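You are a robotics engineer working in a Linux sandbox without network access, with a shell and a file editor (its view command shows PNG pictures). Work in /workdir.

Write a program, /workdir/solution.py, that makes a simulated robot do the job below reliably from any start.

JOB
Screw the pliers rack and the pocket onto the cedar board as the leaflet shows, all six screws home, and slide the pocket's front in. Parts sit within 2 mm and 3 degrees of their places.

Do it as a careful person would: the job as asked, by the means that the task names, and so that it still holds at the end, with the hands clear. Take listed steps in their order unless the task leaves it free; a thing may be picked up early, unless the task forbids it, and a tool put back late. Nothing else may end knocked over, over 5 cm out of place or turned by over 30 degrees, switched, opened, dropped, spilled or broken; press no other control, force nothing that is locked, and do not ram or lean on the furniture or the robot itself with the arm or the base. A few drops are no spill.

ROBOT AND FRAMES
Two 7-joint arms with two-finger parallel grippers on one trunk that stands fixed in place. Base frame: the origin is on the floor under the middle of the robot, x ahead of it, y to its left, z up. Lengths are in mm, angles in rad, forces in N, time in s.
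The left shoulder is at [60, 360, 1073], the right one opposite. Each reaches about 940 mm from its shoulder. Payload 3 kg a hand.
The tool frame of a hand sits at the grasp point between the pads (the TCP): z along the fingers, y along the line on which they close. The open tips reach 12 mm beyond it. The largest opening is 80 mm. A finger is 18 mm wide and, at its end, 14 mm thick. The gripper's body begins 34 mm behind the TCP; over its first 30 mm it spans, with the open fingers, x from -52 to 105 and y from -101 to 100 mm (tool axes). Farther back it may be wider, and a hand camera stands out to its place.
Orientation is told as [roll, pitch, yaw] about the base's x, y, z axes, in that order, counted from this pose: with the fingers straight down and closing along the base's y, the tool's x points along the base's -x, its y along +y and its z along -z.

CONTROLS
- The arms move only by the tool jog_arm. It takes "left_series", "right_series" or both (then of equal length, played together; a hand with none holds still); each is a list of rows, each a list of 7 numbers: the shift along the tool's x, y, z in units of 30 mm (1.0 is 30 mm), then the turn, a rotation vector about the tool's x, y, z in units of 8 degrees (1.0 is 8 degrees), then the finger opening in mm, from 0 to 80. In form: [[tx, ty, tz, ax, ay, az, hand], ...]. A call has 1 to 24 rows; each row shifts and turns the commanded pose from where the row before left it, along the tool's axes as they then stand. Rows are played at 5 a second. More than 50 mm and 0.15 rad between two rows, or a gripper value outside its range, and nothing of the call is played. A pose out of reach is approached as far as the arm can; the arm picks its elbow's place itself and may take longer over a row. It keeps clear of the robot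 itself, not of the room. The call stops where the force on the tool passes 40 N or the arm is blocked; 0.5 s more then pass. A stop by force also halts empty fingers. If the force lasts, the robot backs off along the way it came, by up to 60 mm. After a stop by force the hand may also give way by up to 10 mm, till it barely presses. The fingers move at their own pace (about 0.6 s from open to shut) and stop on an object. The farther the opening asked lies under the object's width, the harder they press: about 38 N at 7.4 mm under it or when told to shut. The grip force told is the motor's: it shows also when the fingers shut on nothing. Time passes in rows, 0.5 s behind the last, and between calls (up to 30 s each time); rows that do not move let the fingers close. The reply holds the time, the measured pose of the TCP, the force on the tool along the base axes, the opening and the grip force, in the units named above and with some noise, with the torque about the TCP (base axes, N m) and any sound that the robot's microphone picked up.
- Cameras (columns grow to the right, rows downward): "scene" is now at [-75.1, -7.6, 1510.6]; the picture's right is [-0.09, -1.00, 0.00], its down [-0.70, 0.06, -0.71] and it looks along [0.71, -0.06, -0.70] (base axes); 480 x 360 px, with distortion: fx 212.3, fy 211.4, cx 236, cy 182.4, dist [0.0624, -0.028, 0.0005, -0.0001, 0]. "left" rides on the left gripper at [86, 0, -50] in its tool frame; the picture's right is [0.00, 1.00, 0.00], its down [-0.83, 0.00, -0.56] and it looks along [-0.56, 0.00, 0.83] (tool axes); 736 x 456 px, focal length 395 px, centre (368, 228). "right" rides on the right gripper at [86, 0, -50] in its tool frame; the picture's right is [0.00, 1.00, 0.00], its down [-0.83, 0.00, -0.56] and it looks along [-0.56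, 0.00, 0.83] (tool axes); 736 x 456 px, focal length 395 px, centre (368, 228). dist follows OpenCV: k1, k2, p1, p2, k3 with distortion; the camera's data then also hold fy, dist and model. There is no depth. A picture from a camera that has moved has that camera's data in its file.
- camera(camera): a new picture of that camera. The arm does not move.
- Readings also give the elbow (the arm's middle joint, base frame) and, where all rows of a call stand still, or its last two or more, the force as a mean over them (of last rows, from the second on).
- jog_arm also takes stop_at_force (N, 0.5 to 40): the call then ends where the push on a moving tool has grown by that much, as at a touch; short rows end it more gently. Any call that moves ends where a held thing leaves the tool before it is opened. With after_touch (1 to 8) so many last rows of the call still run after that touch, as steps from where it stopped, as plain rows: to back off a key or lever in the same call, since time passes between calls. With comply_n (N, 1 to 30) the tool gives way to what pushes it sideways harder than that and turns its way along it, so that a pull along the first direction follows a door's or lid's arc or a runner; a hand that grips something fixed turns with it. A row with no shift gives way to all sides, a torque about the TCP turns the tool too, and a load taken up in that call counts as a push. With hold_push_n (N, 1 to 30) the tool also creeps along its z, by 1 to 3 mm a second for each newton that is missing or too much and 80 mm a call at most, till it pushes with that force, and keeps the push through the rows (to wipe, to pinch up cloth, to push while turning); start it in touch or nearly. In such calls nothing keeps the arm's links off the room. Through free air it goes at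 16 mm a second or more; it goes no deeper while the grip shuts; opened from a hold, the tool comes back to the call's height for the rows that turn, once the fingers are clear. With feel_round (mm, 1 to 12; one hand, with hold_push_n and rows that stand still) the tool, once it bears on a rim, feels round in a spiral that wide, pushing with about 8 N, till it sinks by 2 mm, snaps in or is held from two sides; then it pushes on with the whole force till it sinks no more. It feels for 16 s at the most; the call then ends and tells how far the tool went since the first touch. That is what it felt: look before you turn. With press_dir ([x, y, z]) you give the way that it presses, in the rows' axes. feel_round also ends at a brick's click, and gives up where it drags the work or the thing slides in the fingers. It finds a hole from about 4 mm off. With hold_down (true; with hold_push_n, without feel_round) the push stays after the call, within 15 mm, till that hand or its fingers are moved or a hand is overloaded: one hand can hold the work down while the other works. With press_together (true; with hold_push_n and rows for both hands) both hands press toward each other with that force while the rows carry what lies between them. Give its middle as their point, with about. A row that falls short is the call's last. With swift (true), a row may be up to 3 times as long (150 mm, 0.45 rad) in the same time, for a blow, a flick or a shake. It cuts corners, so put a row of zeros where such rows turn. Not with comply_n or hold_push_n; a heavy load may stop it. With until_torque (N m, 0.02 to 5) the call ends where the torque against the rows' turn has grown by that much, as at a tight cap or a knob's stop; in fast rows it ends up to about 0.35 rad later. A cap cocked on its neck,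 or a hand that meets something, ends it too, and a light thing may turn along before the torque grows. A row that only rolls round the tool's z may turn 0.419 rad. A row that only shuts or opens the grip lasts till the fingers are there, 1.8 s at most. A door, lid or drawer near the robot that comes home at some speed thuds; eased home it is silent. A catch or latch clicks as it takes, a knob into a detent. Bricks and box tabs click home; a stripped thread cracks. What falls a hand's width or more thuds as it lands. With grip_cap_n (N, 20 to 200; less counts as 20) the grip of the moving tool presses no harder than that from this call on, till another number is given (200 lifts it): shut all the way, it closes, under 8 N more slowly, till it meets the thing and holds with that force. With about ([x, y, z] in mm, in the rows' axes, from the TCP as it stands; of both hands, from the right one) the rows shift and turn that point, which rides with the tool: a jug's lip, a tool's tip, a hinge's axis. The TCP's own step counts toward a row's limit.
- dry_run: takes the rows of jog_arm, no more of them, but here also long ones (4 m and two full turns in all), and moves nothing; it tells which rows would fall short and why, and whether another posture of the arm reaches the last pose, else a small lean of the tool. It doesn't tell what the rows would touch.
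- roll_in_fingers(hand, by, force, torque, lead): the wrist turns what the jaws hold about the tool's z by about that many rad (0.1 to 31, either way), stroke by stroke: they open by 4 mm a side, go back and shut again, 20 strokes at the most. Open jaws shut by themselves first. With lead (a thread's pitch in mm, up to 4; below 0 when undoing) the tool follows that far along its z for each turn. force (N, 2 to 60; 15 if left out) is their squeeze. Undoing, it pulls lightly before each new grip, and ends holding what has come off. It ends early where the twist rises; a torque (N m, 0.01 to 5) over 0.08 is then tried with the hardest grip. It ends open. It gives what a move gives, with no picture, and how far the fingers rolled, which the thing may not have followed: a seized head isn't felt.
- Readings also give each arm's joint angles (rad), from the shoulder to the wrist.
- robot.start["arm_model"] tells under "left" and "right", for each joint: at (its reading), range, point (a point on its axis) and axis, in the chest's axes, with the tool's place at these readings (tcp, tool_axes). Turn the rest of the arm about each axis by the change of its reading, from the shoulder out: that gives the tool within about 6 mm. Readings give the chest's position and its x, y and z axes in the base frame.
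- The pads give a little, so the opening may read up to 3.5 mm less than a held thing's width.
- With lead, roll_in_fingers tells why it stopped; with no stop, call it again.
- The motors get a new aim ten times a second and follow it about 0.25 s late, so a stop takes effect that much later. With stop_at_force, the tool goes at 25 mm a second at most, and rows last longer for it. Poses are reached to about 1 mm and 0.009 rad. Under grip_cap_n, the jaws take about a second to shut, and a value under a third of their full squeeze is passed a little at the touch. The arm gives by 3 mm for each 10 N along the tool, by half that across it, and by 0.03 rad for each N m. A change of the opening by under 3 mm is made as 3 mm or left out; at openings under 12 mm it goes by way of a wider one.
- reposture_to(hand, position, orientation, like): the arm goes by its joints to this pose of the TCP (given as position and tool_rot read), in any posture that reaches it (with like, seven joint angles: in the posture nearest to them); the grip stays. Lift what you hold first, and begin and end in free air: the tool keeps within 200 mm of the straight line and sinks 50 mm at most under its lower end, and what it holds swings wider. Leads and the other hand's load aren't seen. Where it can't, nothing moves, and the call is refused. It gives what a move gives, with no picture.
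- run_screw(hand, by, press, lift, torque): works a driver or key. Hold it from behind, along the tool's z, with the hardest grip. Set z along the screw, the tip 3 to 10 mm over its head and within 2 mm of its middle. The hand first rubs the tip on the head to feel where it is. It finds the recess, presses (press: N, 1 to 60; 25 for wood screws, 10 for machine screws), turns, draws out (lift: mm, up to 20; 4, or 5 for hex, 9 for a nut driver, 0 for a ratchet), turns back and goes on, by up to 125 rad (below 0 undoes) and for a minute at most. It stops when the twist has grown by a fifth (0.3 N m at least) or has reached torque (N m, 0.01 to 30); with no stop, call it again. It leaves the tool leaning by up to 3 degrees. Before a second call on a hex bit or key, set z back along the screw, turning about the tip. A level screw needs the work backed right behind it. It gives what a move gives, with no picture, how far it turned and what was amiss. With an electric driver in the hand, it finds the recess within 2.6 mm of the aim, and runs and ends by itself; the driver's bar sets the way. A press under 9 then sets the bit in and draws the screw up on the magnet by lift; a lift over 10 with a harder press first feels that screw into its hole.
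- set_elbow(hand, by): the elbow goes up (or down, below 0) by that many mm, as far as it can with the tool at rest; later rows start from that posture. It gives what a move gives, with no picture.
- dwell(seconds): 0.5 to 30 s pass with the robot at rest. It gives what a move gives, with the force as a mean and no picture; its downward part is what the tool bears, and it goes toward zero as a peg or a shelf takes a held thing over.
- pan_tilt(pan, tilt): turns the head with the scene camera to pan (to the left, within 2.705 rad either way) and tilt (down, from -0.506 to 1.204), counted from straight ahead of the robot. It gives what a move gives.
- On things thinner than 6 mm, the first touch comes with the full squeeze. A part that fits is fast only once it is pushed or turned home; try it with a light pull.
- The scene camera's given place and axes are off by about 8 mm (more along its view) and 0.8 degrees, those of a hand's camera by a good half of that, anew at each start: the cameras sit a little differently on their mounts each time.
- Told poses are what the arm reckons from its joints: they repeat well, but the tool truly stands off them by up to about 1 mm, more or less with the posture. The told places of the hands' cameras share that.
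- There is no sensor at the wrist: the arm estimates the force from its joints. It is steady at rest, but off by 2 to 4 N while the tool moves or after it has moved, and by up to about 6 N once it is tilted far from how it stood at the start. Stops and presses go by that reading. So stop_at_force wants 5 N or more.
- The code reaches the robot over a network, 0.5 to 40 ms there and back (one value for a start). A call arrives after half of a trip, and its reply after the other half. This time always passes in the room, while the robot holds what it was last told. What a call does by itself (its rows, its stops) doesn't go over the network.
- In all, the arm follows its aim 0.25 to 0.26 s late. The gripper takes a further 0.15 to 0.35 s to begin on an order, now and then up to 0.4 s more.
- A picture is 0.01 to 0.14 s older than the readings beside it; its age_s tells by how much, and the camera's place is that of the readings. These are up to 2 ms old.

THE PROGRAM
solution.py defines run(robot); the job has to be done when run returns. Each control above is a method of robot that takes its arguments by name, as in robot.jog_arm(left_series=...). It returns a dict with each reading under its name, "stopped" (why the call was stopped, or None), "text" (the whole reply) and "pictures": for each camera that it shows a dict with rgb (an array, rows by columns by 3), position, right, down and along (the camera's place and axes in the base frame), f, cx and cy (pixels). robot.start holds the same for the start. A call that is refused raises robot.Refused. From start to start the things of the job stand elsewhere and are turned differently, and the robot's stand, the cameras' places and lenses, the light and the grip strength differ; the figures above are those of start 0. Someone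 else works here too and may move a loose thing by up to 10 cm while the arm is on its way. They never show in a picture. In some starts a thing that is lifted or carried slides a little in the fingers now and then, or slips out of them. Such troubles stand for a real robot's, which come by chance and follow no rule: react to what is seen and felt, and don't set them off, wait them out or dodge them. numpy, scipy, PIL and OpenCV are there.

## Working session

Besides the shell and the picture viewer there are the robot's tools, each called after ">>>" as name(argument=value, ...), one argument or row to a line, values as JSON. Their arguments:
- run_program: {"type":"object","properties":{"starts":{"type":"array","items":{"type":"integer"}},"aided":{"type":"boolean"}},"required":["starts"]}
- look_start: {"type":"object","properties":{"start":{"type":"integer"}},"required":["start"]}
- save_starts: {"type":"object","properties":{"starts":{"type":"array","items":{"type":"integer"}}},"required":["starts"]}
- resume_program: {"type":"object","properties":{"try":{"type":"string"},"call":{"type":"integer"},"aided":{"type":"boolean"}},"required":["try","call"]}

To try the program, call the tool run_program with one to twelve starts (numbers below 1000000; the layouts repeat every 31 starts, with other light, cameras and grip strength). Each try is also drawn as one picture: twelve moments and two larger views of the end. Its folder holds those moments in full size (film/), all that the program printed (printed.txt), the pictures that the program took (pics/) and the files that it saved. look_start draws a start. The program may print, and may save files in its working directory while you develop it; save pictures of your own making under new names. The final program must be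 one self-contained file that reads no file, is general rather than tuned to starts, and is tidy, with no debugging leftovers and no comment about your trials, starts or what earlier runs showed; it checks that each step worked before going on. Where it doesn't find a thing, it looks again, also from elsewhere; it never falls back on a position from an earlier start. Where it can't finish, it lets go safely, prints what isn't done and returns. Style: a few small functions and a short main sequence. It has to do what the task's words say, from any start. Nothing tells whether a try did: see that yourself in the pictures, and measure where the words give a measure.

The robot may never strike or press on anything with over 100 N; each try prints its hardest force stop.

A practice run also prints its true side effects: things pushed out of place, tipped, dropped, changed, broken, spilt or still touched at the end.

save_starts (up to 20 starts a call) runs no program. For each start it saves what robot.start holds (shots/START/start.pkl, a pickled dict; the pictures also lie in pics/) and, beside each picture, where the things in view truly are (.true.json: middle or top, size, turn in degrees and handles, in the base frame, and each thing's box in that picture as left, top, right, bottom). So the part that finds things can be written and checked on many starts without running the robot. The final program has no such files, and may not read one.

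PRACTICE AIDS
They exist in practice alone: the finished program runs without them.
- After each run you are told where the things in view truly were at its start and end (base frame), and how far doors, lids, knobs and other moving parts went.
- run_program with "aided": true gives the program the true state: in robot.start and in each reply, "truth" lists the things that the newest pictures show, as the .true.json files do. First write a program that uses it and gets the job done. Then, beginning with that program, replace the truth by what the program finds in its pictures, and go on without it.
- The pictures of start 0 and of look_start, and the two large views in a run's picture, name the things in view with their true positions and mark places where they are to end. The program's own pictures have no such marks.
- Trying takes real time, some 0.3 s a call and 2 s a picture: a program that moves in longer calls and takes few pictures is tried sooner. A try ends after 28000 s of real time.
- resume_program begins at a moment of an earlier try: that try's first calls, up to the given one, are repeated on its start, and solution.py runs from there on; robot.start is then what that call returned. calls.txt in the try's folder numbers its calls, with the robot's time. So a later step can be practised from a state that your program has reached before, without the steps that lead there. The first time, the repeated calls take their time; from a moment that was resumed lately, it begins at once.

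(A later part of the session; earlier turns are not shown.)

View /workdir/pics/m.png

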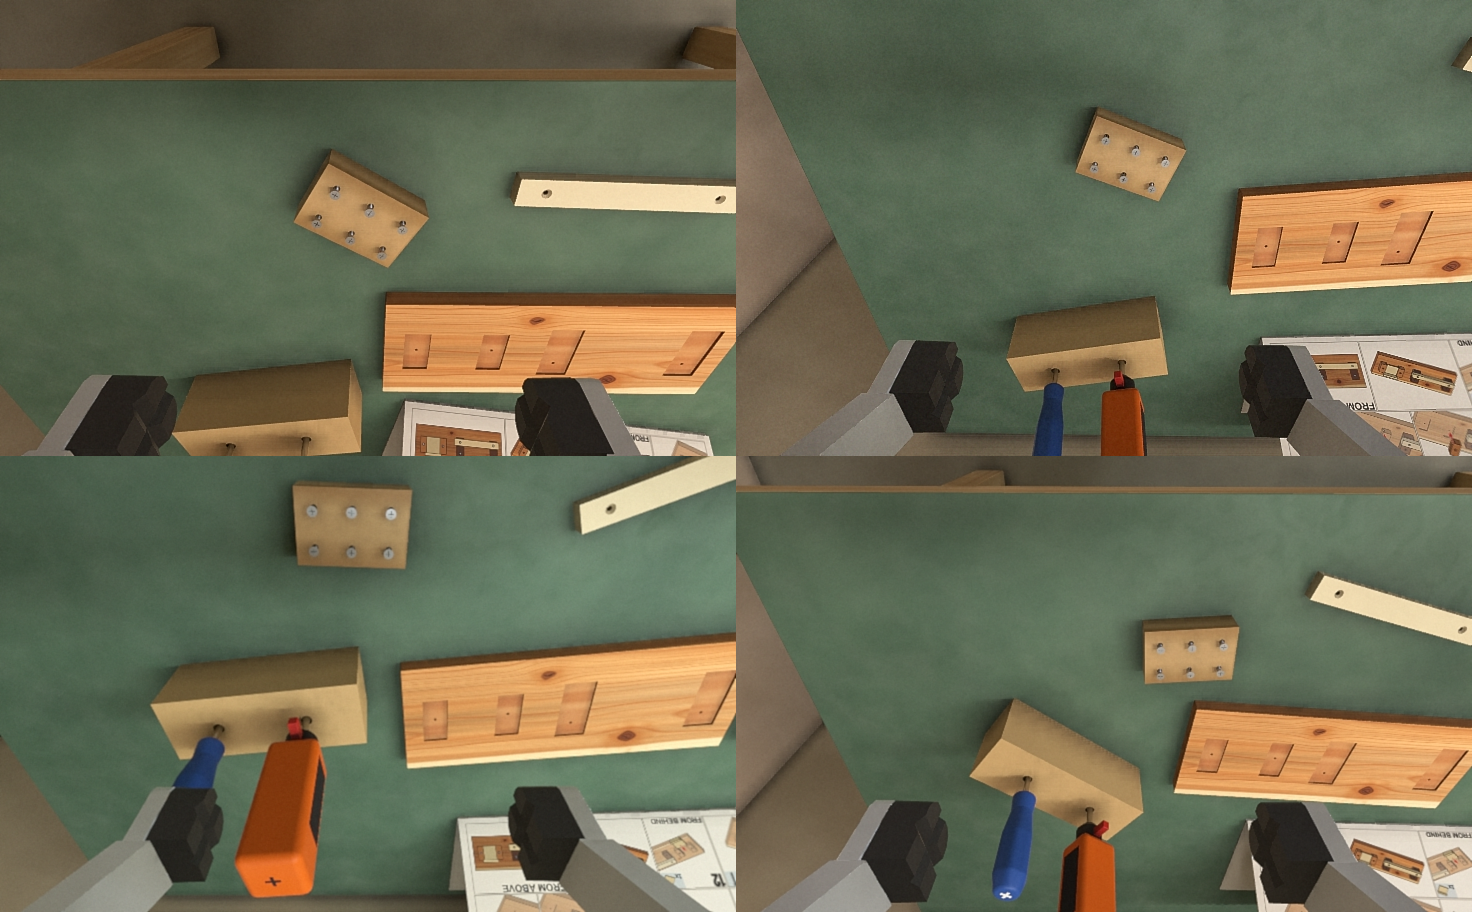

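```bash
mkdir -p /workdir/dev; cd /workdir; cat > dev/lib0.py <<'E'
import numpy as np, cv2, pickle
from scipy.spatial.transform import Rotation as Rot
DOWN = np.diag([-1.0, 1.0, -1.0])
def rotz(a): return Rot.from_euler('z', a).as_matrix()
def ori(yaw=0., pitch=0., roll=0.): return Rot.from_euler('xyz', [roll, pitch, yaw]).as_matrix() @ DOWN
class Arm:
    def __init__(s, robot, side, state):
        s.robot, s.side, s.state = robot, side, state
        s.grip = state[side+'_opening']
    @property
    def p(s): return np.array(s.state[s.side+'_position'], float)
    @property
    def R(s): return Rot.from_euler('xyz', s.state[s.side+'_tool_rot']).as_matrix() @ DOWN
    @property
    def F(s): return np.array(s.state[s.side+'_wrist_force'], float)
    def take(s, r):
        s.state.update({k:v for k,v in r.items()}); return r
    def jog(s, rows, **kw):
        return s.take(s.robot.jog_arm(**{s.side+'_series': [[float(v) for v in r] for r in rows]}, **kw))
    def rows(s, p, R, step=40., turn=.12):
        p0, R0 = s.p, s.R
        w = Rot.from_matrix(R0.T @ R).as_rotvec()
        n = int(max(1, np.ceil(np.linalg.norm(p-p0)/step), np.ceil(np.linalg.norm(w)/turn)))
        out = []
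        for i in range(n):
            Ri = R0 @ Rot.from_rotvec(w*i/n).as_matrix()
            out.append([*(Ri.T @ (p-p0)/n/30), *(w/n/np.radians(8)), s.grip])
        return out
    def move(s, p, R=None, step=40., **kw):
        p = np.array(p, float); R = s.R if R is None else R
        rows = s.rows(p, R, step)
        for i in range(0, len(rows), 24):
            r = s.jog(rows[i:i+24], **kw)
            if r['stopped']: print('stopped', r['stopped']); break
        return r
    def hand(s, w, n=3, **kw):
        s.grip = w
        return s.jog([[0]*6+[w]]*n, **kw)
    def look(s):
        r = s.robot.camera(camera=s.side); s.last=r
        return r['pictures'][s.side]
    def aim(s, target, dist, yaw=0., pitch=0.):
        R = ori(yaw, pitch)
        cam = np.array(target,float) - dist * (R @ [-.561, 0, .828])
        return s.move(cam - R @ [86,0,-50], R)
E
cat dev/lib0.py > solution.py; cat >> solution.py <<'E'
def run(robot):
    st = dict(robot.start); L = Arm(robot,'left',st); R = Arm(robot,'right',st)
    print(st['truth'])
    L.move([500,350,1050], ori())
    r=R.move([600,-200,1050], ori()); print(r['text'], r.keys())
    for y in [-60]:
        R.aim([1000,y,830],330,0,-0.55); R.look(); print(R.p,R.last['text'])
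    for z in [880,800]:
      for y in [-160,-60,40]:
        R.aim([1000,y,z],200,0,-0.45); R.look(); print(R.p)
    R.move([600,-200,1050], ori())
E
```

```text
(no output)
```

>>> run_program(
  starts=[0],
  aided=true,
)

```text
start 0: the program ran to its end; ended at 18 s after 17 calls; force stops 0; side effects: none; picture: runs/004_start0/film.png
truly, at the start (base frame, mm): cedar board middle [776.0, -88.0, 749.0], turned -78.0 degrees; walnut spacer middle [646.0, 144.0, 750.0], turned -168.0 degrees; walnut spacer middle [652.0, 246.0, 750.0], turned -154.0 degrees; pliers bar middle [597.0, -123.0, 747.0], turned -110.0 degrees; grooved cherry block middle [914.0, 144.0, 750.0], turned 165.0 degrees; grooved cherry block middle [764.0, 198.0, 750.0], turned 14.0 degrees; pocket front middle [833.0, 323.0, 750.0], turned -112.0 degrees; wood screw middle [745.0, -325.0, 761.0], turned -78.0 degrees; wood screw middle [751.0, -355.0, 761.0], turned -78.0 degrees; wood screw middle [757.0, -384.0, 761.0], turned -78.0 degrees; wood screw middle [774.0, -319.0, 761.0], turned -78.0 degrees; wood screw middle [780.0, -348.0, 761.0], turned -78.0 degrees; wood screw middle [786.0, -378.0, 761.0], turned -78.0 degrees; screw stand middle [765.0, -352.0, 754.0], turned -78.0 degrees; electric cross screwdriver middle [900.0, -391.0, 899.0], turned -95.0 degrees
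truly, at the end (base frame, mm): cedar board middle [776.0, -88.0, 749.0], turned -78.0 degrees; walnut spacer middle [646.0, 144.0, 750.0], turned -168.0 degrees; walnut spacer middle [652.0, 246.0, 750.0], turned -154.0 degrees; pliers bar middle [597.0, -123.0, 747.0], turned -110.0 degrees; grooved cherry block middle [914.0, 144.0, 750.0], turned 165.0 degrees; grooved cherry block middle [764.0, 198.0, 750.0], turned 14.0 degrees; pocket front middle [833.0, 323.0, 750.0], turned -112.0 degrees; wood screw middle [745.0, -325.0, 761.0], turned -78.0 degrees; wood screw middle [751.0, -355.0, 761.0], turned -78.0 degrees; wood screw middle [757.0, -384.0, 761.0], turned -78.0 degrees; wood screw middle [774.0, -319.0, 761.0], turned -78.0 degrees; wood screw middle [780.0, -348.0, 761.0], turned -78.0 degrees; wood screw middle [786.0, -378.0, 761.0], turned -78.0 degrees; screw stand middle [765.0, -352.0, 754.0], turned -78.0 degrees; electric cross screwdriver middle [900.0, -391.0, 899.0], turned -95.0 degrees; way bar (green end pushed in: it drives in; red: o middle [896.0, -391.0, 848.0], slid to 5.0 (shut -5.0, open 5.0)
truly, parts that move: electric cross screwdriver shaft turns from 0 (shut) to 360 (open) degrees: 0 at the start, 0 to 0 on the way, 0 at the end; way bar (green end pushed in: it drives in; red: o slides from -5 (shut) to 5 (open) mm: 5 at the start, 5 to 5 on the way, 5 at the end
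[745.0, -325.0, 761.0], 'size': [8.0, 8.0, 32.0], 'yaw': -78.0, 'tilt': 2, 'foot_top_z': [745.0, 777.0]}, {'name': 'wood screw', 'centre': [751.0, -355.0, 761.0], 'size': [8.0, 8.0, 32.0], 'yaw': -78.0, 'tilt': 2, 'foot_top_z': [745.0, 777.0]}, {'name': 'wood screw', 'centre': [757.0, -384.0, 761.0], 'size': [8.0, 8.0, 32.0], 'yaw': -78.0, 'tilt': 2, 'foot_top_z': [745.0, 777.0]}, {'name': 'wood screw', 'centre': [774.0, -319.0, 761.0], 'size': [8.0, 8.0, 32.0], 'yaw': -78.0, 'tilt': 2, 'foot_top_z': [745.0, 777.0]}, {'name': 'wood screw', 'centre': [780.0, -348.0, 761.0], 'size': [8.0, 8.0, 32.0], 'yaw': -78.0, 'tilt': 2, 'foot_top_z': [745.0, 777.0]}, {'name': 'wood screw', 'centre': [786.0, -378.0, 761.0], 'size': [8.0, 8.0, 32.0], 'yaw': -78.0, 'tilt': 2, 'foot_top_z': [745.0, 777.0]}, {'name': 'screw stand', 'centre': [765.0, -352.0, 754.0], 'size': [90.0, 60.0, 28.0], 'yaw': -78.0, 'tilt': 0, 'foot_top_z': [740.0, 768.0]}, {'name': 'electric cross screwdriver', 'centre': [900.0, -391.0, 899.0], 'size': [42.0, 42.0, 134.0], 'yaw': -95.0, 'tilt': 0, 'foot_top_z': [832.0, 966.0]}]
time: 4.5
left_position: [499.4, 350.4, 1049.7]
left_tool_rot: [0.0, 0.0, 0.0]
left_wrist_force: [-0.6, 0.5, 2.2]
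left_torque: [-0.08, 0.01, 0.07]
left_opening: 80.0
left_finger_force: 0.0
left_joint angles: [0.202, -0.304, -0.173, 2.452, -0.061, 0.99, 0.07]
left_elbow: [46.1, 377.1, 1399.0]
right_position: [600.3, -200.8, 1050.2]
right_tool_rot: [0.0, 0.0, 0.0]
right_wrist_force: [-1.9, 0.6, -1.9]
right_torque: [-0.09, -0.21, 0.0]
right_opening: 80.0
right_finger_force: 0.1
right_joint angles: [0.108, 0.066, 0.182, 2.044, -0.014, 1.033, 0.297]
right_elbow: [160.0, -334.2, 1383.0]
right joints allow a turn about the tool's z of: [1.745, -3.84]
chest position: [-0.1, 0.3, 1073.1]
chest axes: [[1.0, 0.0, 0.0], [0.0, 1.0, 0.0], [0.0, 0.0, 1.0]]
head pan, tilt: [-0.086, 0.775] dict_keys(['stopped', 'text', 'time', 'left_position', 'left_tool_rot', 'left_wrist_force', 'left_torque', 'left_opening', 'left_finger_force', 'left_joint angles', 'left_elbow', 'right_position', 'right_tool_rot', 'right_wrist_force', 'right_torque', 'right_opening', 'right_finger_force', 'right_joint angles', 'right_elbow', "right joints allow a turn about the tool's z of", 'chest position', 'chest axes', 'head pan, tilt', 'truth', 'pictures'])
[798.5 -59.6 968.2] taken
[ 922.8 -161.   972.4]
[ 921.7 -156.1  973.2]
[ 920.3 -151.   973.3]
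[ 923.8 -158.2  910.7]
[ 922.4 -154.   909.9]
[ 921.5 -149.5  909.3]
```

```bash
cd /workdir; ls runs/004_start0 runs/004_start0/pics; cat runs/004_start0/calls.txt | cut -c1-200; python3 - <<'E'
from PIL import Image
import glob
fs=sorted(glob.glob('/workdir/runs/004_start0/pics/*right.png'))
print(fs)
ims=[Image.open(f).rotate(180) for f in fs[-7:]]
W=Image.new('RGB',(736*2,456*2))
for i,m in enumerate([ims[0],ims[1],ims[4],ims[6]]): W.paste(m,(i%2*736,i//2*456))
W.save('/workdir/pics/m.png')
E
```

```text
runs/004_start0:
calls.txt
film
film.png
pics
printed.txt
solution.py

runs/004_start0/pics:
000_left.json
000_left.png
000_right.json
000_right.png
000_scene.json
000_scene.png
005_right.json
005_right.png
007_right.json
007_right.png
009_right.json
009_right.png
011_right.json
011_right.png
014_right.json
014_right.png
016_right.json
016_right.png
018_right.json
018_right.png
1 2.0 s jog_arm
2 4.5 s jog_arm
3 6.5 s jog_arm
4 6.6 s camera
5 8.5 s jog_arm
6 8.5 s camera
7 9.5 s jog_arm
8 9.5 s camera
9 11.2 s jog_arm
10 11.2 s camera
11 12.3 s jog_arm
12 12.4 s camera
13 13.1 s jog_arm
14 13.2 s camera
15 13.9 s jog_arm
16 13.9 s camera
17 17.5 s jog_arm
['/workdir/runs/004_start0/pics/000_right.png', '/workdir/runs/004_start0/pics/005_right.png', '/workdir/runs/004_start0/pics/007_right.png', '/workdir/runs/004_start0/pics/009_right.png', '/workdir/runs/004_start0/pics/011_right.png', '/workdir/runs/004_start0/pics/014_right.png', '/workdir/runs/004_start0/pics/016_right.png', '/workdir/runs/004_start0/pics/018_right.png']
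```

View /workdir/pics/m.png

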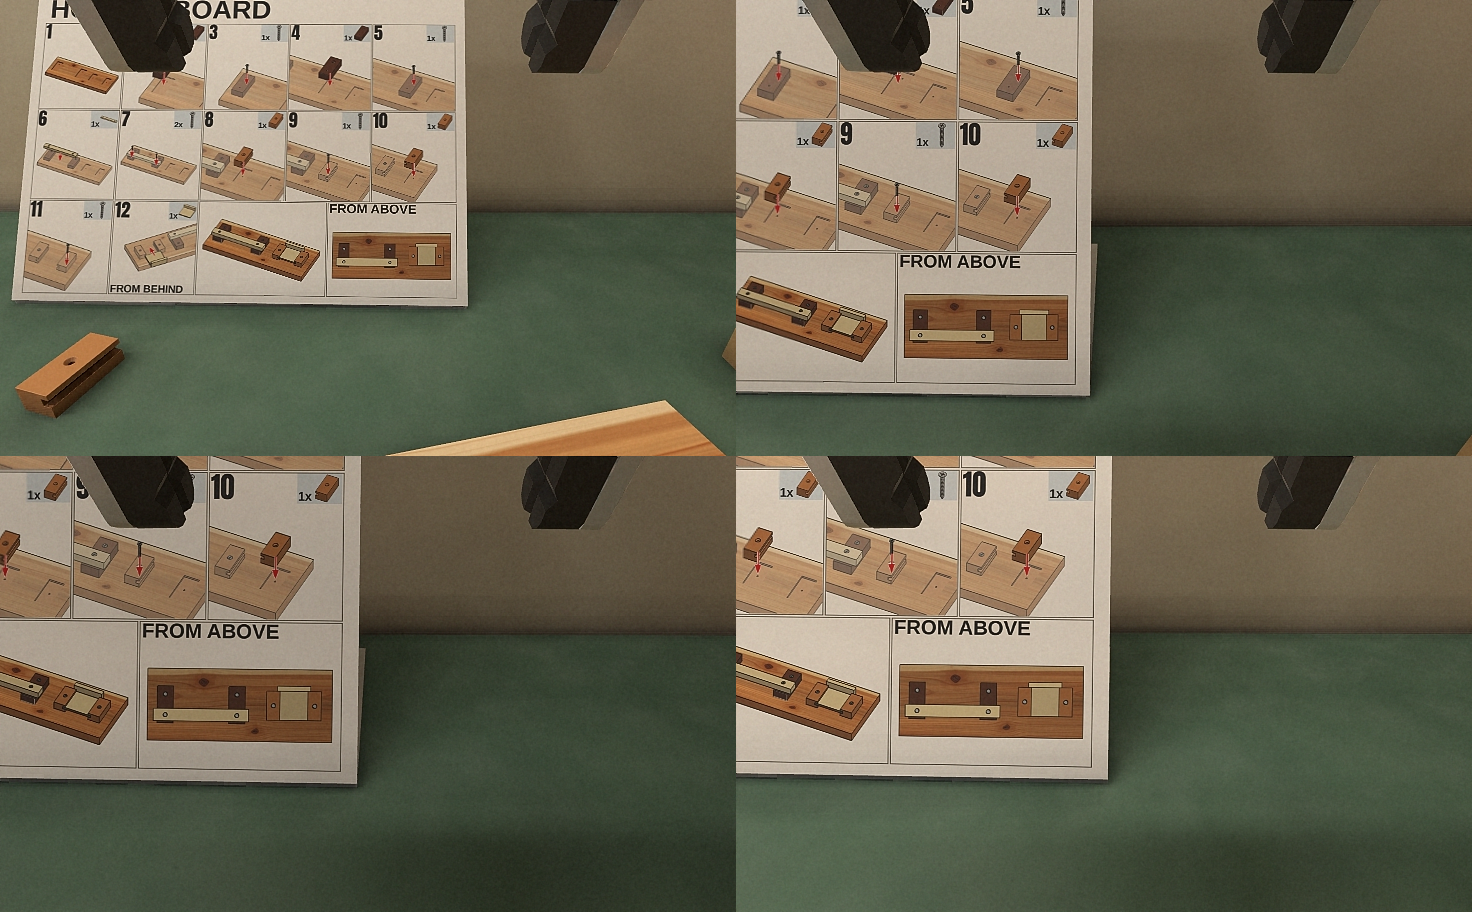

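```bash
cd /workdir; cat dev/lib0.py > solution.py; cat >> solution.py <<'E'
def run(robot):
    st = dict(robot.start); L = Arm(robot,'left',st); R = Arm(robot,'right',st)
    shots=[]
    def shot(A,tag,*a):
        A.aim(*a); p=A.look(); shots.append((tag,p,A.p,A.R)); print(tag,A.p,st[A.side+'_tool_rot'])
    L.move([500,350,1050], ori())
    R.move([600,-200,1050], ori())
    shot(R,'leaf1',[1035,-10,840],200,0.2,-0.7)
    shot(R,'leaf2',[1020,10,790],190,0.25,-0.6)
    R.move([600,-200,1050], ori())
    shot(R,'board1',[776,-170,759],200,0.2,0.3)
    shot(R,'board2',[776,-20,759],200,0.2,0.0)
    shot(R,'bar',[597,-123,754],200,-.3,0.5)
    shot(R,'stand',[765,-352,770],150,0,0.2)
    R.move([600,-380,1000], ori())
    shot(R,'drv1',[900,-391,880],250,0,-.6)
    shot(R,'drv2',[900,-391,840],200,0.5,-.3)
    R.move([600,-380,1000], ori())
    shot(R,'drv3',[900,-391,870],230,-0.6,-.5)
    R.move([600,-380,1050], ori())
    R.move([500,-380,1050], ori())
    shot(L,'leaf3',[1035,90,850],200,-0.2,-0.7)
    shot(L,'leaf4',[1020,70,790],190,-0.25,-0.6)
    L.move([600,300,1050], ori())
    shot(L,'front1',[833,323,750],150,0,0)
    shot(L,'front2',[833,323,750],150,-0.9,-.2)
    shot(L,'front3',[833,323,750],150,0.7,-.2)
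    shot(L,'block1',[764,198,750],130,0.25,0)
    shot(L,'block2',[764,198,750],140,-.9,-.2)
    shot(L,'sp',[650,195,750],160,0,0.5)
    pickle.dump(shots,open('shots.pkl','wb'))
E
```

```text
(no output)
```

>>> run_program(
  starts=[0],
)

```text
start 0: the program ran to its end; ended at 59 s after 42 calls; force stops 0; side effects: none; picture: runs/005_start0/film.png
truly, at the start (base frame, mm): cedar board middle [776.0, -88.0, 749.0], turned -78.0 degrees; walnut spacer middle [646.0, 144.0, 750.0], turned -168.0 degrees; walnut spacer middle [652.0, 246.0, 750.0], turned -154.0 degrees; pliers bar middle [597.0, -123.0, 747.0], turned -110.0 degrees; grooved cherry block middle [914.0, 144.0, 750.0], turned 165.0 degrees; grooved cherry block middle [764.0, 198.0, 750.0], turned 14.0 degrees; pocket front middle [833.0, 323.0, 750.0], turned -112.0 degrees; wood screw middle [745.0, -325.0, 761.0], turned -78.0 degrees; wood screw middle [751.0, -355.0, 761.0], turned -78.0 degrees; wood screw middle [757.0, -384.0, 761.0], turned -78.0 degrees; wood screw middle [774.0, -319.0, 761.0], turned -78.0 degrees; wood screw middle [780.0, -348.0, 761.0], turned -78.0 degrees; wood screw middle [786.0, -378.0, 761.0], turned -78.0 degrees; screw stand middle [765.0, -352.0, 754.0], turned -78.0 degrees; electric cross screwdriver middle [900.0, -391.0, 899.0], turned -95.0 degrees
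truly, at the end (base frame, mm): cedar board middle [776.0, -88.0, 749.0], turned -78.0 degrees; walnut spacer middle [646.0, 144.0, 750.0], turned -168.0 degrees; walnut spacer middle [652.0, 246.0, 750.0], turned -154.0 degrees; pliers bar middle [597.0, -123.0, 747.0], turned -110.0 degrees; grooved cherry block middle [914.0, 144.0, 750.0], turned 165.0 degrees; grooved cherry block middle [764.0, 198.0, 750.0], turned 14.0 degrees; pocket front middle [833.0, 323.0, 750.0], turned -112.0 degrees; wood screw middle [745.0, -325.0, 761.0], turned -78.0 degrees; wood screw middle [751.0, -355.0, 761.0], turned -78.0 degrees; wood screw middle [757.0, -384.0, 761.0], turned -78.0 degrees; wood screw middle [774.0, -319.0, 761.0], turned -78.0 degrees; wood screw middle [780.0, -348.0, 761.0], turned -78.0 degrees; wood screw middle [786.0, -378.0, 761.0], turned -78.0 degrees; screw stand middle [765.0, -352.0, 754.0], turned -78.0 degrees; electric cross screwdriver middle [900.0, -391.0, 899.0], turned -95.0 degrees; holder board leaflet middle [1099.0, 53.0, 873.0], turned -91.0 degrees
truly, parts that move: electric cross screwdriver shaft turns from 0 (shut) to 360 (open) degrees: 0 at the start, 0 to 0 on the way, 0 at the end; way bar (green end pushed in: it drives in; red: o slides from -5 (shut) to 5 (open) mm: 5 at the start, 5 to 5 on the way, 5 at the end
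leaf1 [914.6 -41.9 921.9] [0.003, -0.646, 0.182]
leaf2 [914.7 -42.  922.2] [0.003, -0.648, 0.182]
board1 [ 777.7 -169.8  881.6] [0.0, 0.292, 0.188]
board2 [750.4 -25.6 875. ] [-0.005, 0.002, 0.204]
bar [ 627.  -132.   867.8] [0.01, 0.499, -0.293]
stand [ 781.8 -352.9  843.6] [-0.005, 0.203, -0.003]
drv1 [ 765.6 -390.9  980. ] [0.005, -0.604, 0.0]
drv2 [ 847.6 -419.4  941.7] [0.002, -0.297, 0.497]
drv3 [ 813.7 -330.7  973.2] [-0.004, -0.494, -0.595]
leaf3 [942.3 107.6 923.2] [-0.002, -0.7, -0.201]
leaf4 [941.6 107.3 919. ] [-0.002, -0.7, -0.201]
front1 [834.8 322.9 824.4] [0.003, -0.004, -0.002]
front2 [825.  332.9 823.6] [-0.002, -0.204, -0.902]
front3 [822.5 314.8 823.2] [0.0, -0.197, 0.7]
block1 [777.3 201.5 807.5] [0.005, 0.002, 0.246]
block2 [760.4 201.9 816. ] [0.0, -0.201, -0.899]
sp [686.1 194.5 824.7] [-0.005, 0.501, 0.002]
```

```bash
cd /workdir; ls runs/005_start0; cat > dev/mont.py <<'E'
import pickle,sys,numpy as np,cv2
def mont(ims,out,cols=2,rot=True):
    h=max(i.shape[0] for i in ims); w=max(i.shape[1] for i in ims)
    rows=(len(ims)+cols-1)//cols
    W=np.zeros((h*rows,w*cols,3),np.uint8)
    for k,m in enumerate(ims):
        if rot: m=m[::-1,::-1]
        W[k//cols*h:k//cols*h+m.shape[0],k%cols*w:k%cols*w+m.shape[1]]=m
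    cv2.imwrite(out,W[...,::-1])
if __name__=='__main__':
    S={s[0]:s[1] for s in pickle.load(open(sys.argv[1],'rb'))}
    mont([S[t]['rgb'] for t in sys.argv[3:]],sys.argv[2])
E
P=runs/005_start0/shots.pkl; python3 dev/mont.py $P pics/m1.png leaf1 leaf3 board1 board2; python3 dev/mont.py $P pics/m2.png drv1 drv2 drv3 stand;  python3 dev/mont.py $P pics/m3.png front1 front2 front3 block1 block2 sp
```

```text
calls.txt
film
film.png
pics
printed.txt
shots.pkl
solution.py
```

View /workdir/pics/m1.png

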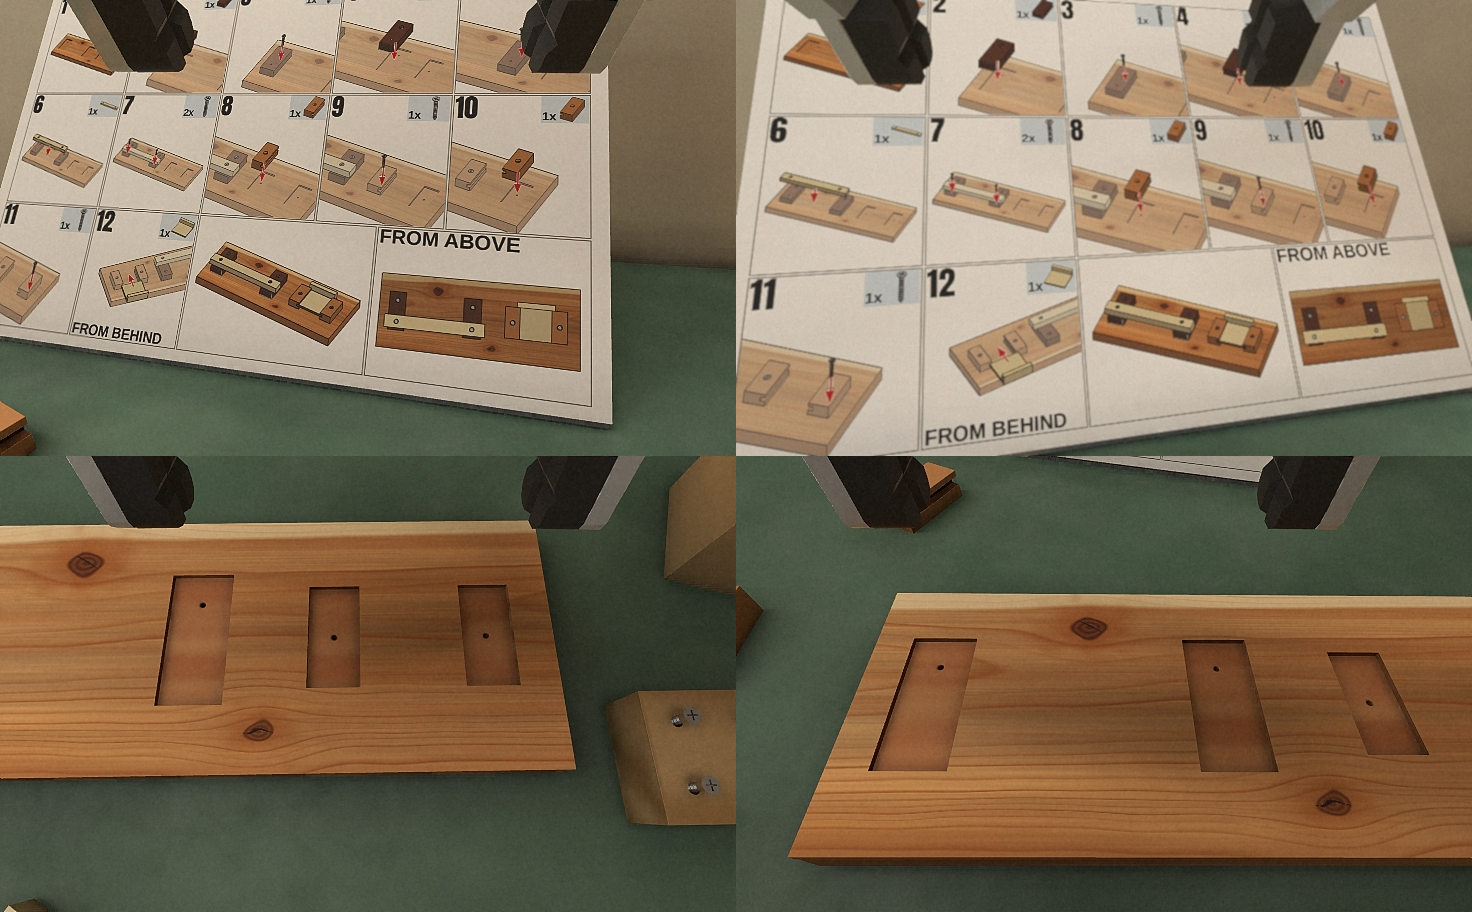

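View /workdir/pics/m2.png

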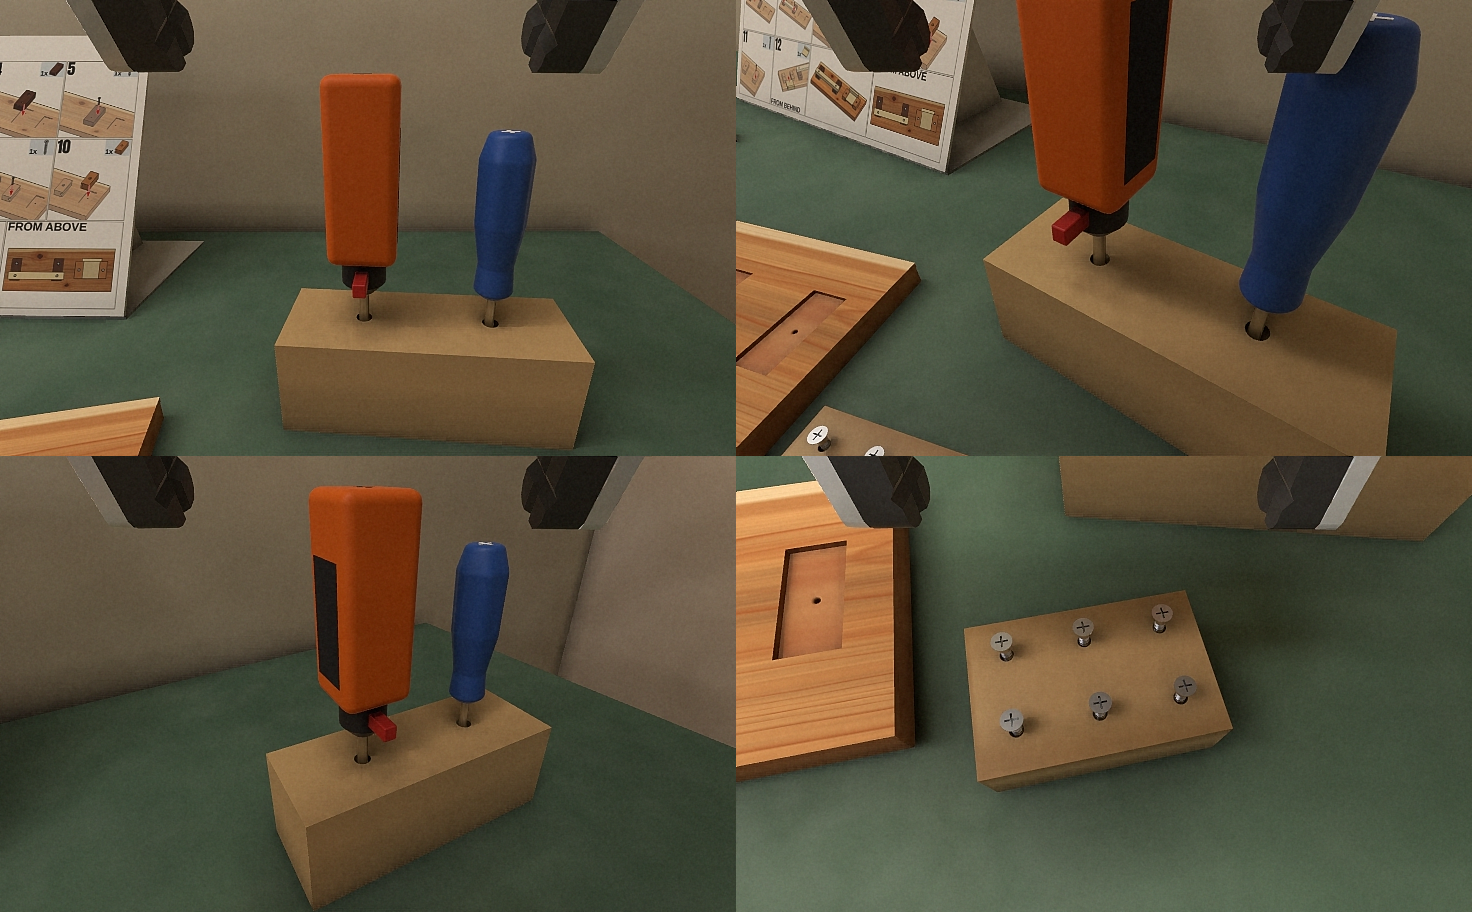

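View /workdir/pics/m3.png

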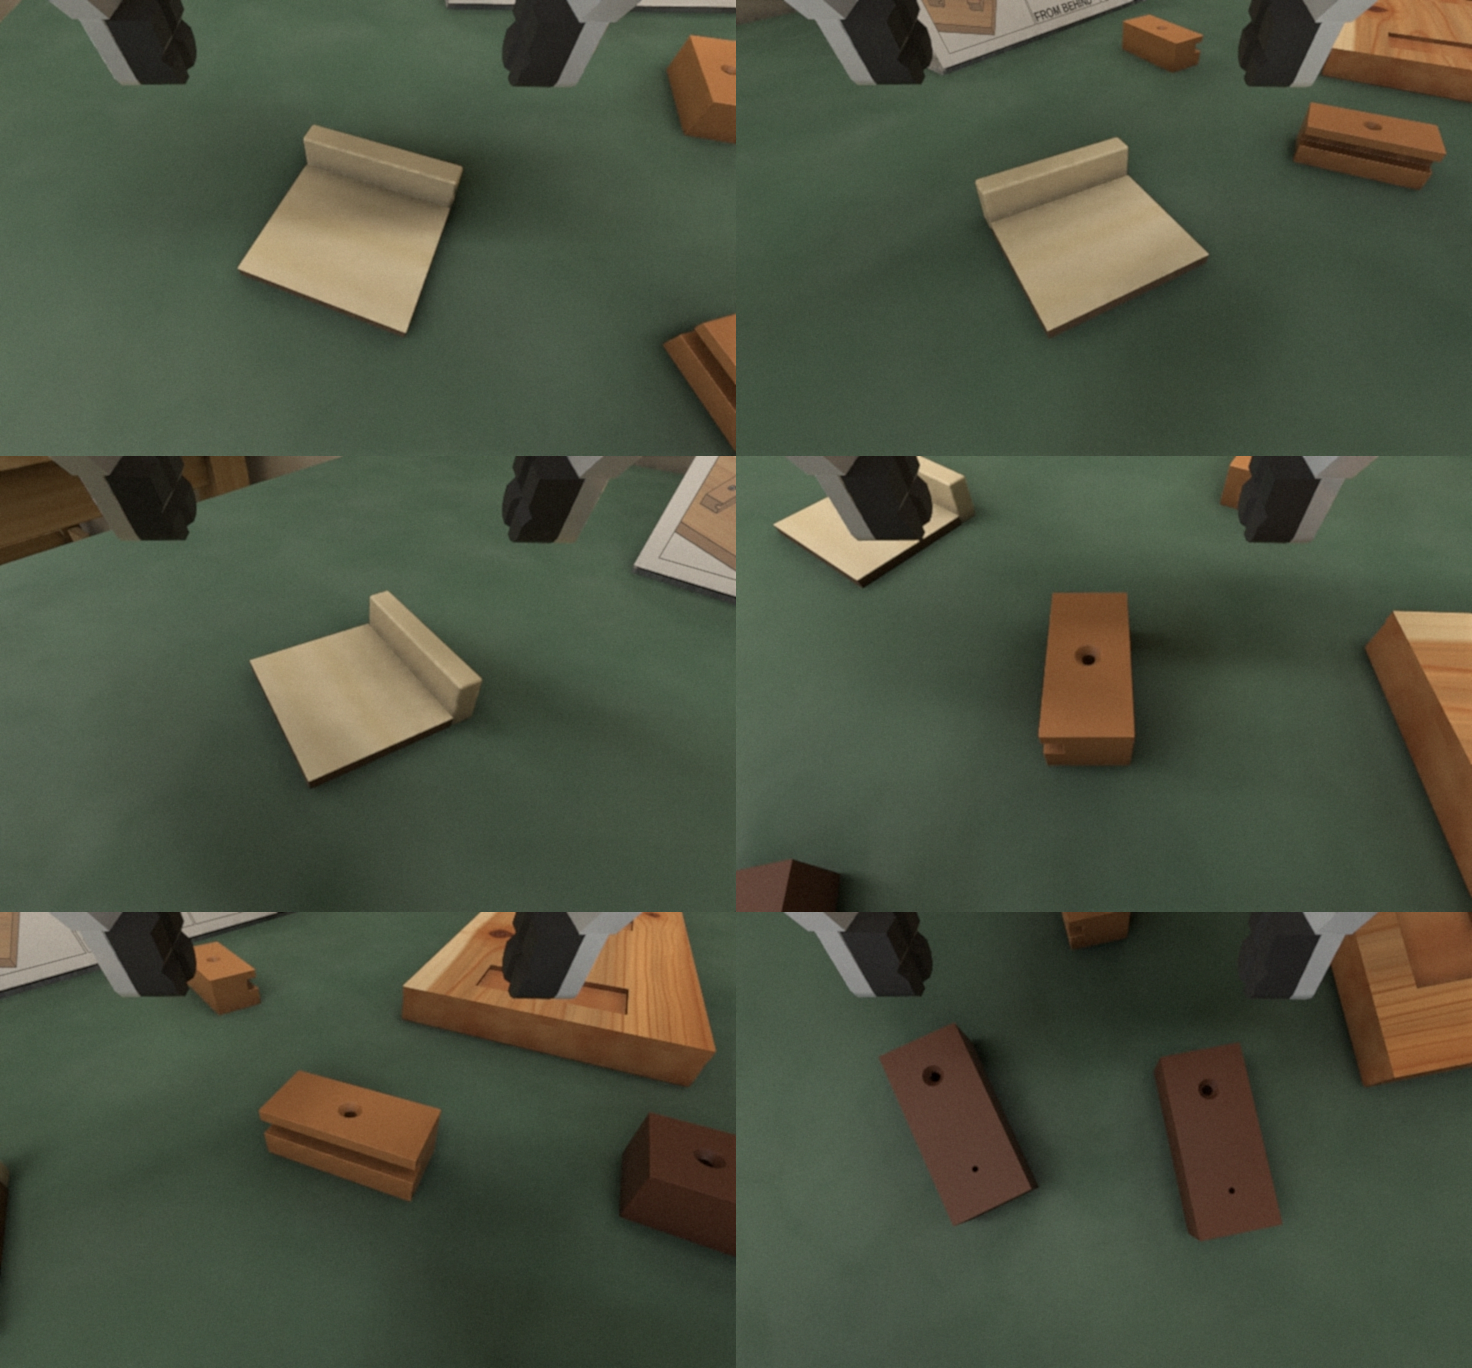

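```bash
cd /workdir; cat > dev/kin.py <<'E'
import numpy as np, pickle
from scipy.spatial.transform import Rotation as Rot
from scipy.optimize import least_squares
d=pickle.load(open('/workdir/shots/0/start.pkl','rb'))
AM=d['arm_model']; CH=np.array(d['chest position'])
DOWN=np.diag([-1.,1,-1])
def ori(yaw=0., pitch=0., roll=0.): return Rot.from_euler('xyz', [roll, pitch, yaw]).as_matrix() @ DOWN
def fk(side,q):
    m=AM[side]; R=np.eye(3); t=np.zeros(3); pts=[]
    for i in range(7):
        a=np.array(m['axis'][i]); a/=np.linalg.norm(a); p=np.array(m['point'][i])
        pts.append(R@p+t+CH)
        Ri=Rot.from_rotvec(a*(q[i]-m['at'][i])).as_matrix()
        t=t+R@(p-Ri@p); R=R@Ri
    return R@np.array(m['tcp'])+t+CH, R@np.array(m['tool_axes']).T, pts
def ik(side,p,R,q0=None):
    m=AM[side]; rg=np.array(m['range']); q0=np.array(m['at'] if q0 is None else q0)
    def f(q):
        pp,RR,_=fk(side,q); return np.r_[pp-p,300*Rot.from_matrix(R.T@RR).as_rotvec(),0.05*(q-q0)]
    r=least_squares(f,np.clip(q0,rg[:,0]+1e-3,rg[:,1]-1e-3),bounds=(rg[:,0],rg[:,1]))
    return r.x,np.linalg.norm(r.fun[:6])
E
python3 - <<'E'
import sys; sys.path.insert(0,'/workdir/dev')
from kin import *
for z in [752,800,945,1020]:
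  for pitch in [0,-.2,-.35,-.5,-.7,-1.0]:
    out=[]
    for flip in [0,1]:
      R=ori(0,pitch)@Rot.from_euler('z',np.pi*flip).as_matrix()
      q=[0,.5,0,1.5,0,1,-3.1*flip]
      best=None
      for x in range(780,1020,5):
        qq,e=ik('right',np.array([x,-360,z]),R,q)
        if e>1: break
        q=qq;best=x-60
      out.append((best,np.round(q,2).tolist()))
    print(z,pitch,out)
E
python3 - <<'E'
import pickle,numpy as np,cv2
S={s[0]:s for s in pickle.load(open('/workdir/runs/005_start0/shots.pkl','rb'))}
for t in ['board1','board2','block1','sp']:
    _,p,P,R=S[t]
    print(t,R.T@(p['position']-P),R.T@p['along'],R.T@p['right'],p['f'],p['cx'],p['cy'],p.keys())
for s in range(6):
    d=pickle.load(open(f'/workdir/shots/{s}/start.pkl','rb'))
    for c in ['left','right']:
        p=d['pictures'][c]; print(s,c,p['f'],p['cx'],p['cy'],(p['position']-d[c+'_position']).round(1),p['along'],end=' | ')
    print()
E
```

```text
752 0 [(795, [-0.0, 1.37, -0.0, 0.66, 0.0, 1.11, -0.0]), (795, [-0.0, 1.37, 0.01, 0.65, -0.01, 1.12, -3.14])]
752 -0.2 [(830, [-0.0, 1.4, 0.0, 0.67, 0.0, 0.88, -0.0]), (830, [-0.0, 1.4, 0.01, 0.67, -0.01, 0.88, -3.14])]
752 -0.35 [(855, [-0.0, 1.49, 0.0, 0.55, 0.0, 0.75, -0.0]), (855, [-0.0, 1.49, 0.01, 0.54, -0.01, 0.75, -3.14])]
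752 -0.5 [(870, [-0.0, 1.48, 0.0, 0.63, 0.0, 0.53, -0.0]), (870, [-0.01, 1.48, 0.01, 0.63, -0.02, 0.53, -3.14])]
752 -0.7 [(885, [-0.0, 1.58, 0.0, 0.55, -0.0, 0.31, -0.0]), (885, [-0.0, 1.58, 0.01, 0.55, -0.02, 0.31, -3.14])]
752 -1.0 [(None, [0.0, 0.5, 0.0, 1.5, 0.0, 1.0, -0.0]), (None, [0.0, 0.5, 0.0, 1.5, 0.0, 1.0, -3.1])]
800 0 [(805, [0.0, 1.41, -0.0, 0.47, 0.0, 1.27, -0.0]), (805, [0.0, 1.41, -0.0, 0.47, 0.0, 1.27, -3.14])]
800 -0.2 [(840, [-0.0, 1.37, -0.0, 0.59, 0.0, 0.98, -0.0]), (840, [-0.0, 1.37, 0.01, 0.58, -0.01, 0.98, -3.14])]
800 -0.35 [(865, [0.0, 1.47, -0.0, 0.47, 0.0, 0.86, -0.0]), (865, [0.0, 1.47, -0.0, 0.47, 0.0, 0.86, -3.14])]
800 -0.5 [(880, [-0.0, 1.4, 0.0, 0.66, 0.0, 0.59, -0.0]), (880, [-0.01, 1.4, 0.01, 0.65, -0.02, 0.59, -3.14])]
800 -0.7 [(900, [-0.0, 1.56, -0.0, 0.47, 0.0, 0.42, -0.0]), (900, [-0.0, 1.56, -0.0, 0.47, 0.0, 0.42, -3.14])]
800 -1.0 [(None, [0.0, 0.5, 0.0, 1.5, 0.0, 1.0, -0.0]), (None, [0.0, 0.5, 0.0, 1.5, 0.0, 1.0, -3.1])]
945 0 [(800, [-0.0, 1.11, -0.0, 0.65, 0.0, 1.39, -0.0]), (800, [-0.0, 1.11, 0.01, 0.64, -0.0, 1.39, -3.14])]
945 -0.2 [(845, [0.0, 1.24, -0.0, 0.47, 0.0, 1.24, -0.0]), (845, [0.0, 1.24, -0.0, 0.47, 0.0, 1.24, -3.14])]
945 -0.35 [(870, [-0.0, 1.18, -0.0, 0.62, 0.0, 0.99, -0.0]), (870, [-0.0, 1.18, 0.01, 0.61, -0.01, 0.99, -3.14])]
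945 -0.5 [(895, [-0.0, 1.25, 0.0, 0.55, 0.0, 0.84, -0.0]), (895, [-0.0, 1.26, 0.01, 0.55, -0.01, 0.84, -3.14])]
945 -0.7 [(920, [0.0, 1.35, -0.0, 0.47, 0.0, 0.62, -0.0]), (920, [-0.0, 1.35, -0.0, 0.47, 0.0, 0.62, -3.14])]
945 -1.0 [(935, [-0.0, 1.41, 0.0, 0.53, -0.0, 0.2, -0.0]), (935, [-0.0, 1.41, 0.01, 0.53, -0.01, 0.21, -3.14])]
1020 0 [(790, [-0.0, 1.05, -0.0, 0.55, 0.0, 1.54, -0.0]), (790, [-0.0, 1.06, 0.0, 0.54, -0.0, 1.54, -3.14])]
1020 -0.2 [(835, [0.0, 1.13, -0.0, 0.47, 0.0, 1.34, -0.0]), (835, [0.0, 1.13, -0.0, 0.47, 0.0, 1.34, -3.14])]
1020 -0.35 [(865, [0.0, 1.16, -0.0, 0.47, 0.0, 1.16, -0.0]), (865, [0.0, 1.16, -0.0, 0.47, 0.0, 1.16, -3.14])]
1020 -0.5 [(890, [-0.0, 1.15, -0.0, 0.55, 0.0, 0.94, -0.0]), (890, [-0.0, 1.16, 0.01, 0.54, -0.01, 0.95, -3.14])]
1020 -0.7 [(915, [-0.0, 1.14, 0.0, 0.66, 0.0, 0.64, -0.0]), (915, [-0.0, 1.14, 0.01, 0.66, -0.01, 0.64, -3.14])]
1020 -1.0 [(940, [-0.0, 1.28, 0.0, 0.57, -0.0, 0.29, -0.0]), (940, [-0.0, 1.28, 0.01, 0.56, -0.01, 0.29, -3.14])]
board1 [ 86.91584017   0.37779922 -51.77116955] [-0.56228928  0.00168506  0.82704354] [ 9.79255294e-04  1.00001589e+00 -1.48078515e-03] 394.9 368.0 228.0 dict_keys(['position', 'right', 'down', 'along', 'f', 'cx', 'cy', 'age_s', 'rgb'])
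board2 [ 86.60847414   0.17790792 -51.22841551] [-0.56256495  0.00205714  0.82677657] [ 9.20126636e-04  1.00002711e+00 -1.89829199e-03] 394.9 368.0 228.0 dict_keys(['position', 'right', 'down', 'along', 'f', 'cx', 'cy', 'age_s', 'rgb'])
block1 [ 85.64180743   1.21112633 -50.12338769] [-0.56138607  0.00152355  0.82759685] [ 0.0011252   0.99999403 -0.00109783] 394.9 368.0 228.0 dict_keys(['position', 'right', 'down', 'along', 'f', 'cx', 'cy', 'age_s', 'rgb'])
sp [ 85.83579465   0.95037276 -50.36758033] [-5.61458214e-01 -5.52292610e-04  8.27544481e-01] [9.31466840e-04 1.00002815e+00 1.21055471e-03] 394.9 368.0 228.0 dict_keys(['position', 'right', 'down', 'along', 'f', 'cx', 'cy', 'age_s', 'rgb'])
0 left 394.9 368.0 228.0 [-86.    0.7  50.2] [ 5.613e-01  8.000e-04 -8.277e-01] | 0 right 394.9 368.0 228.0 [-86.8   0.5  51.4] [ 0.5619  0.0012 -0.8272] | 
1 left 394.9 368.0 228.0 [-86.   -0.8  50.7] [ 0.5607  0.0028 -0.828 ] | 1 right 394.9 368.0 228.0 [-85.7   0.1  51.4] [ 0.5629  0.001  -0.8265] | 
2 left 394.9 368.0 228.0 [-85.3   0.1  50.3] [ 5.615e-01  1.000e-04 -8.275e-01] | 2 right 394.9 368.0 228.0 [-85.    0.8  50.2] [ 5.617e-01 -5.000e-04 -8.274e-01] | 
3 left 394.9 368.0 228.0 [-85.2  -0.2  50. ] [ 0.5637 -0.0014 -0.826 ] | 3 right 394.9 368.0 228.0 [-85.9   0.7  51.1] [ 5.644e-01 -8.000e-04 -8.255e-01] | 
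4 left 394.9 368.0 228.0 [-85.5  -0.6  50. ] [ 0.5626  0.0031 -0.8267] | 4 right 394.9 368.0 228.0 [-85.7   0.4  51.6] [ 0.5615  0.0019 -0.8275] | 
5 left 394.9 368.0 228.0 [-86.5   0.9  50.3] [ 0.5617  0.     -0.8274] | 5 right 394.9 368.0 228.0 [-86.9  -0.4  51.7] [ 0.5606  0.0018 -0.8281] | 
```

```bash
cd /workdir; cat > dev/vis0.py <<'E'
import numpy as np,cv2
def proj(p,X):
    d=np.asarray(X,float)-p['position']; z=d@p['along']
    return np.stack([p['cx']+p['f']*(d@p['right'])/z,p['cy']+p['f']*(d@p['down'])/z],-1)
def unproj(p,uv,z):
    uv=np.asarray(uv,float)
    d=p['along']+((uv[...,0]-p['cx'])/p['f'])[...,None]*p['right']+((uv[...,1]-p['cy'])/p['f'])[...,None]*p['down']
    return p['position']+d*((z-p['position'][2])/d[...,2])[...,None]
def ortho(p,c,yaw,z,w,h,s):
    # local u to the right of picture, v up
    u,v=np.meshgrid((np.arange(int(w*s))+.5)/s-w/2,h/2-(np.arange(int(h*s))+.5)/s)
    X=np.stack([c[0]+u*np.cos(yaw)-v*np.sin(yaw),c[1]+u*np.sin(yaw)+v*np.cos(yaw),u*0+z],-1)
    m=proj(p,X).astype(np.float32)
    return cv2.remap(p['rgb'],m[...,0],m[...,1],cv2.INTER_CUBIC)
E
python3 - <<'E'
import sys; sys.path.insert(0,'/workdir/dev')
from vis0 import *; import pickle
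S={s[0]:s[1] for s in pickle.load(open('/workdir/runs/005_start0/shots.pkl','rb'))}
# picture coords were rotated by 180 deg in the montage
def loc(t,uv,z,c=(776,-88),yaw=-78):
    uv=np.array([735,455])-np.array(uv,float); X=unproj(S[t],uv,z); a=np.radians(yaw)
    d=X[...,:2]-c
    return np.round(np.stack([d@[np.cos(a),np.sin(a)],d@[-np.sin(a),np.cos(a)]],-1),1).tolist()
o=np.array([0,456])
print('corners',loc('board1',np.array([[576,769],[537,529]])-o,759))
print('holes',loc('board1',np.array([[202.5,605],[333.5,637],[486,635.5]])-o,756))
print('rec2',loc('board1',np.array([[174,576],[234,575],[222,704],[155,705]])-o,759))
print('rec3',loc('board1',np.array([[310,587],[359,587],[360,686],[306,687]])-o,759))
print('rec4',loc('board1',np.array([[458,585],[506,585],[520,685],[468,685]])-o,759))
o=np.array([736,456])
print('corners',loc('board2',np.array([[898,593],[788,857]])-o,759))
print('holes',loc('board2',np.array([[940.5,667],[1216,669],[1369,703]])-o,756))
print('rec1',loc('board2',np.array([[914,639],[977,639],[946,770],[869,770]])-o,759))
print('rec2',loc('board2',np.array([[1183,640],[1244,640],[1278,771],[1203,771]])-o,759))
o=np.array([736,912])
print('sp',loc('sp',np.array([[1157,1057],[1241,1044],[1281,1223],[1200,1239],[1208,1088],[1231,1191]])-o,760,(646,144),-168))
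print('bar')
cv2.imwrite('/workdir/pics/m.png',ortho(S['bar'],(597,-123),np.radians(-110),754,220,50,5)[...,::-1])
E
```

```text
corners [[180.9, -67.9], [182.9, 72.5]]
holes [[-12.8, 27.8], [61.6, 6.4], [145.8, 5.5]]
rec2 [[-29.7, 45.1], [4.6, 45.0], [4.6, -31.3], [-29.9, -31.1]]
rec3 [[48.4, 36.2], [76.2, 35.6], [75.8, -23.1], [47.6, -23.1]]
rec4 [[132.4, 35.6], [159.6, 35.0], [159.4, -24.4], [132.2, -23.8]]
corners [[-189.8, 80.8], [-190.5, -67.5]]
holes [[-153.1, 27.4], [-5.8, 25.8], [68.1, 4.3]]
rec1 [[-170.6, 44.5], [-135.8, 44.4], [-136.3, -31.7], [-170.5, -31.6]]
rec2 [[-21.8, 43.5], [12.0, 43.4], [11.5, -32.7], [-21.9, -32.6]]
sp [[-41.0, -22.0], [-39.5, 11.4], [30.6, 9.9], [30.2, -21.2], [-25.1, -5.3], [15.2, -5.8]]
bar
```

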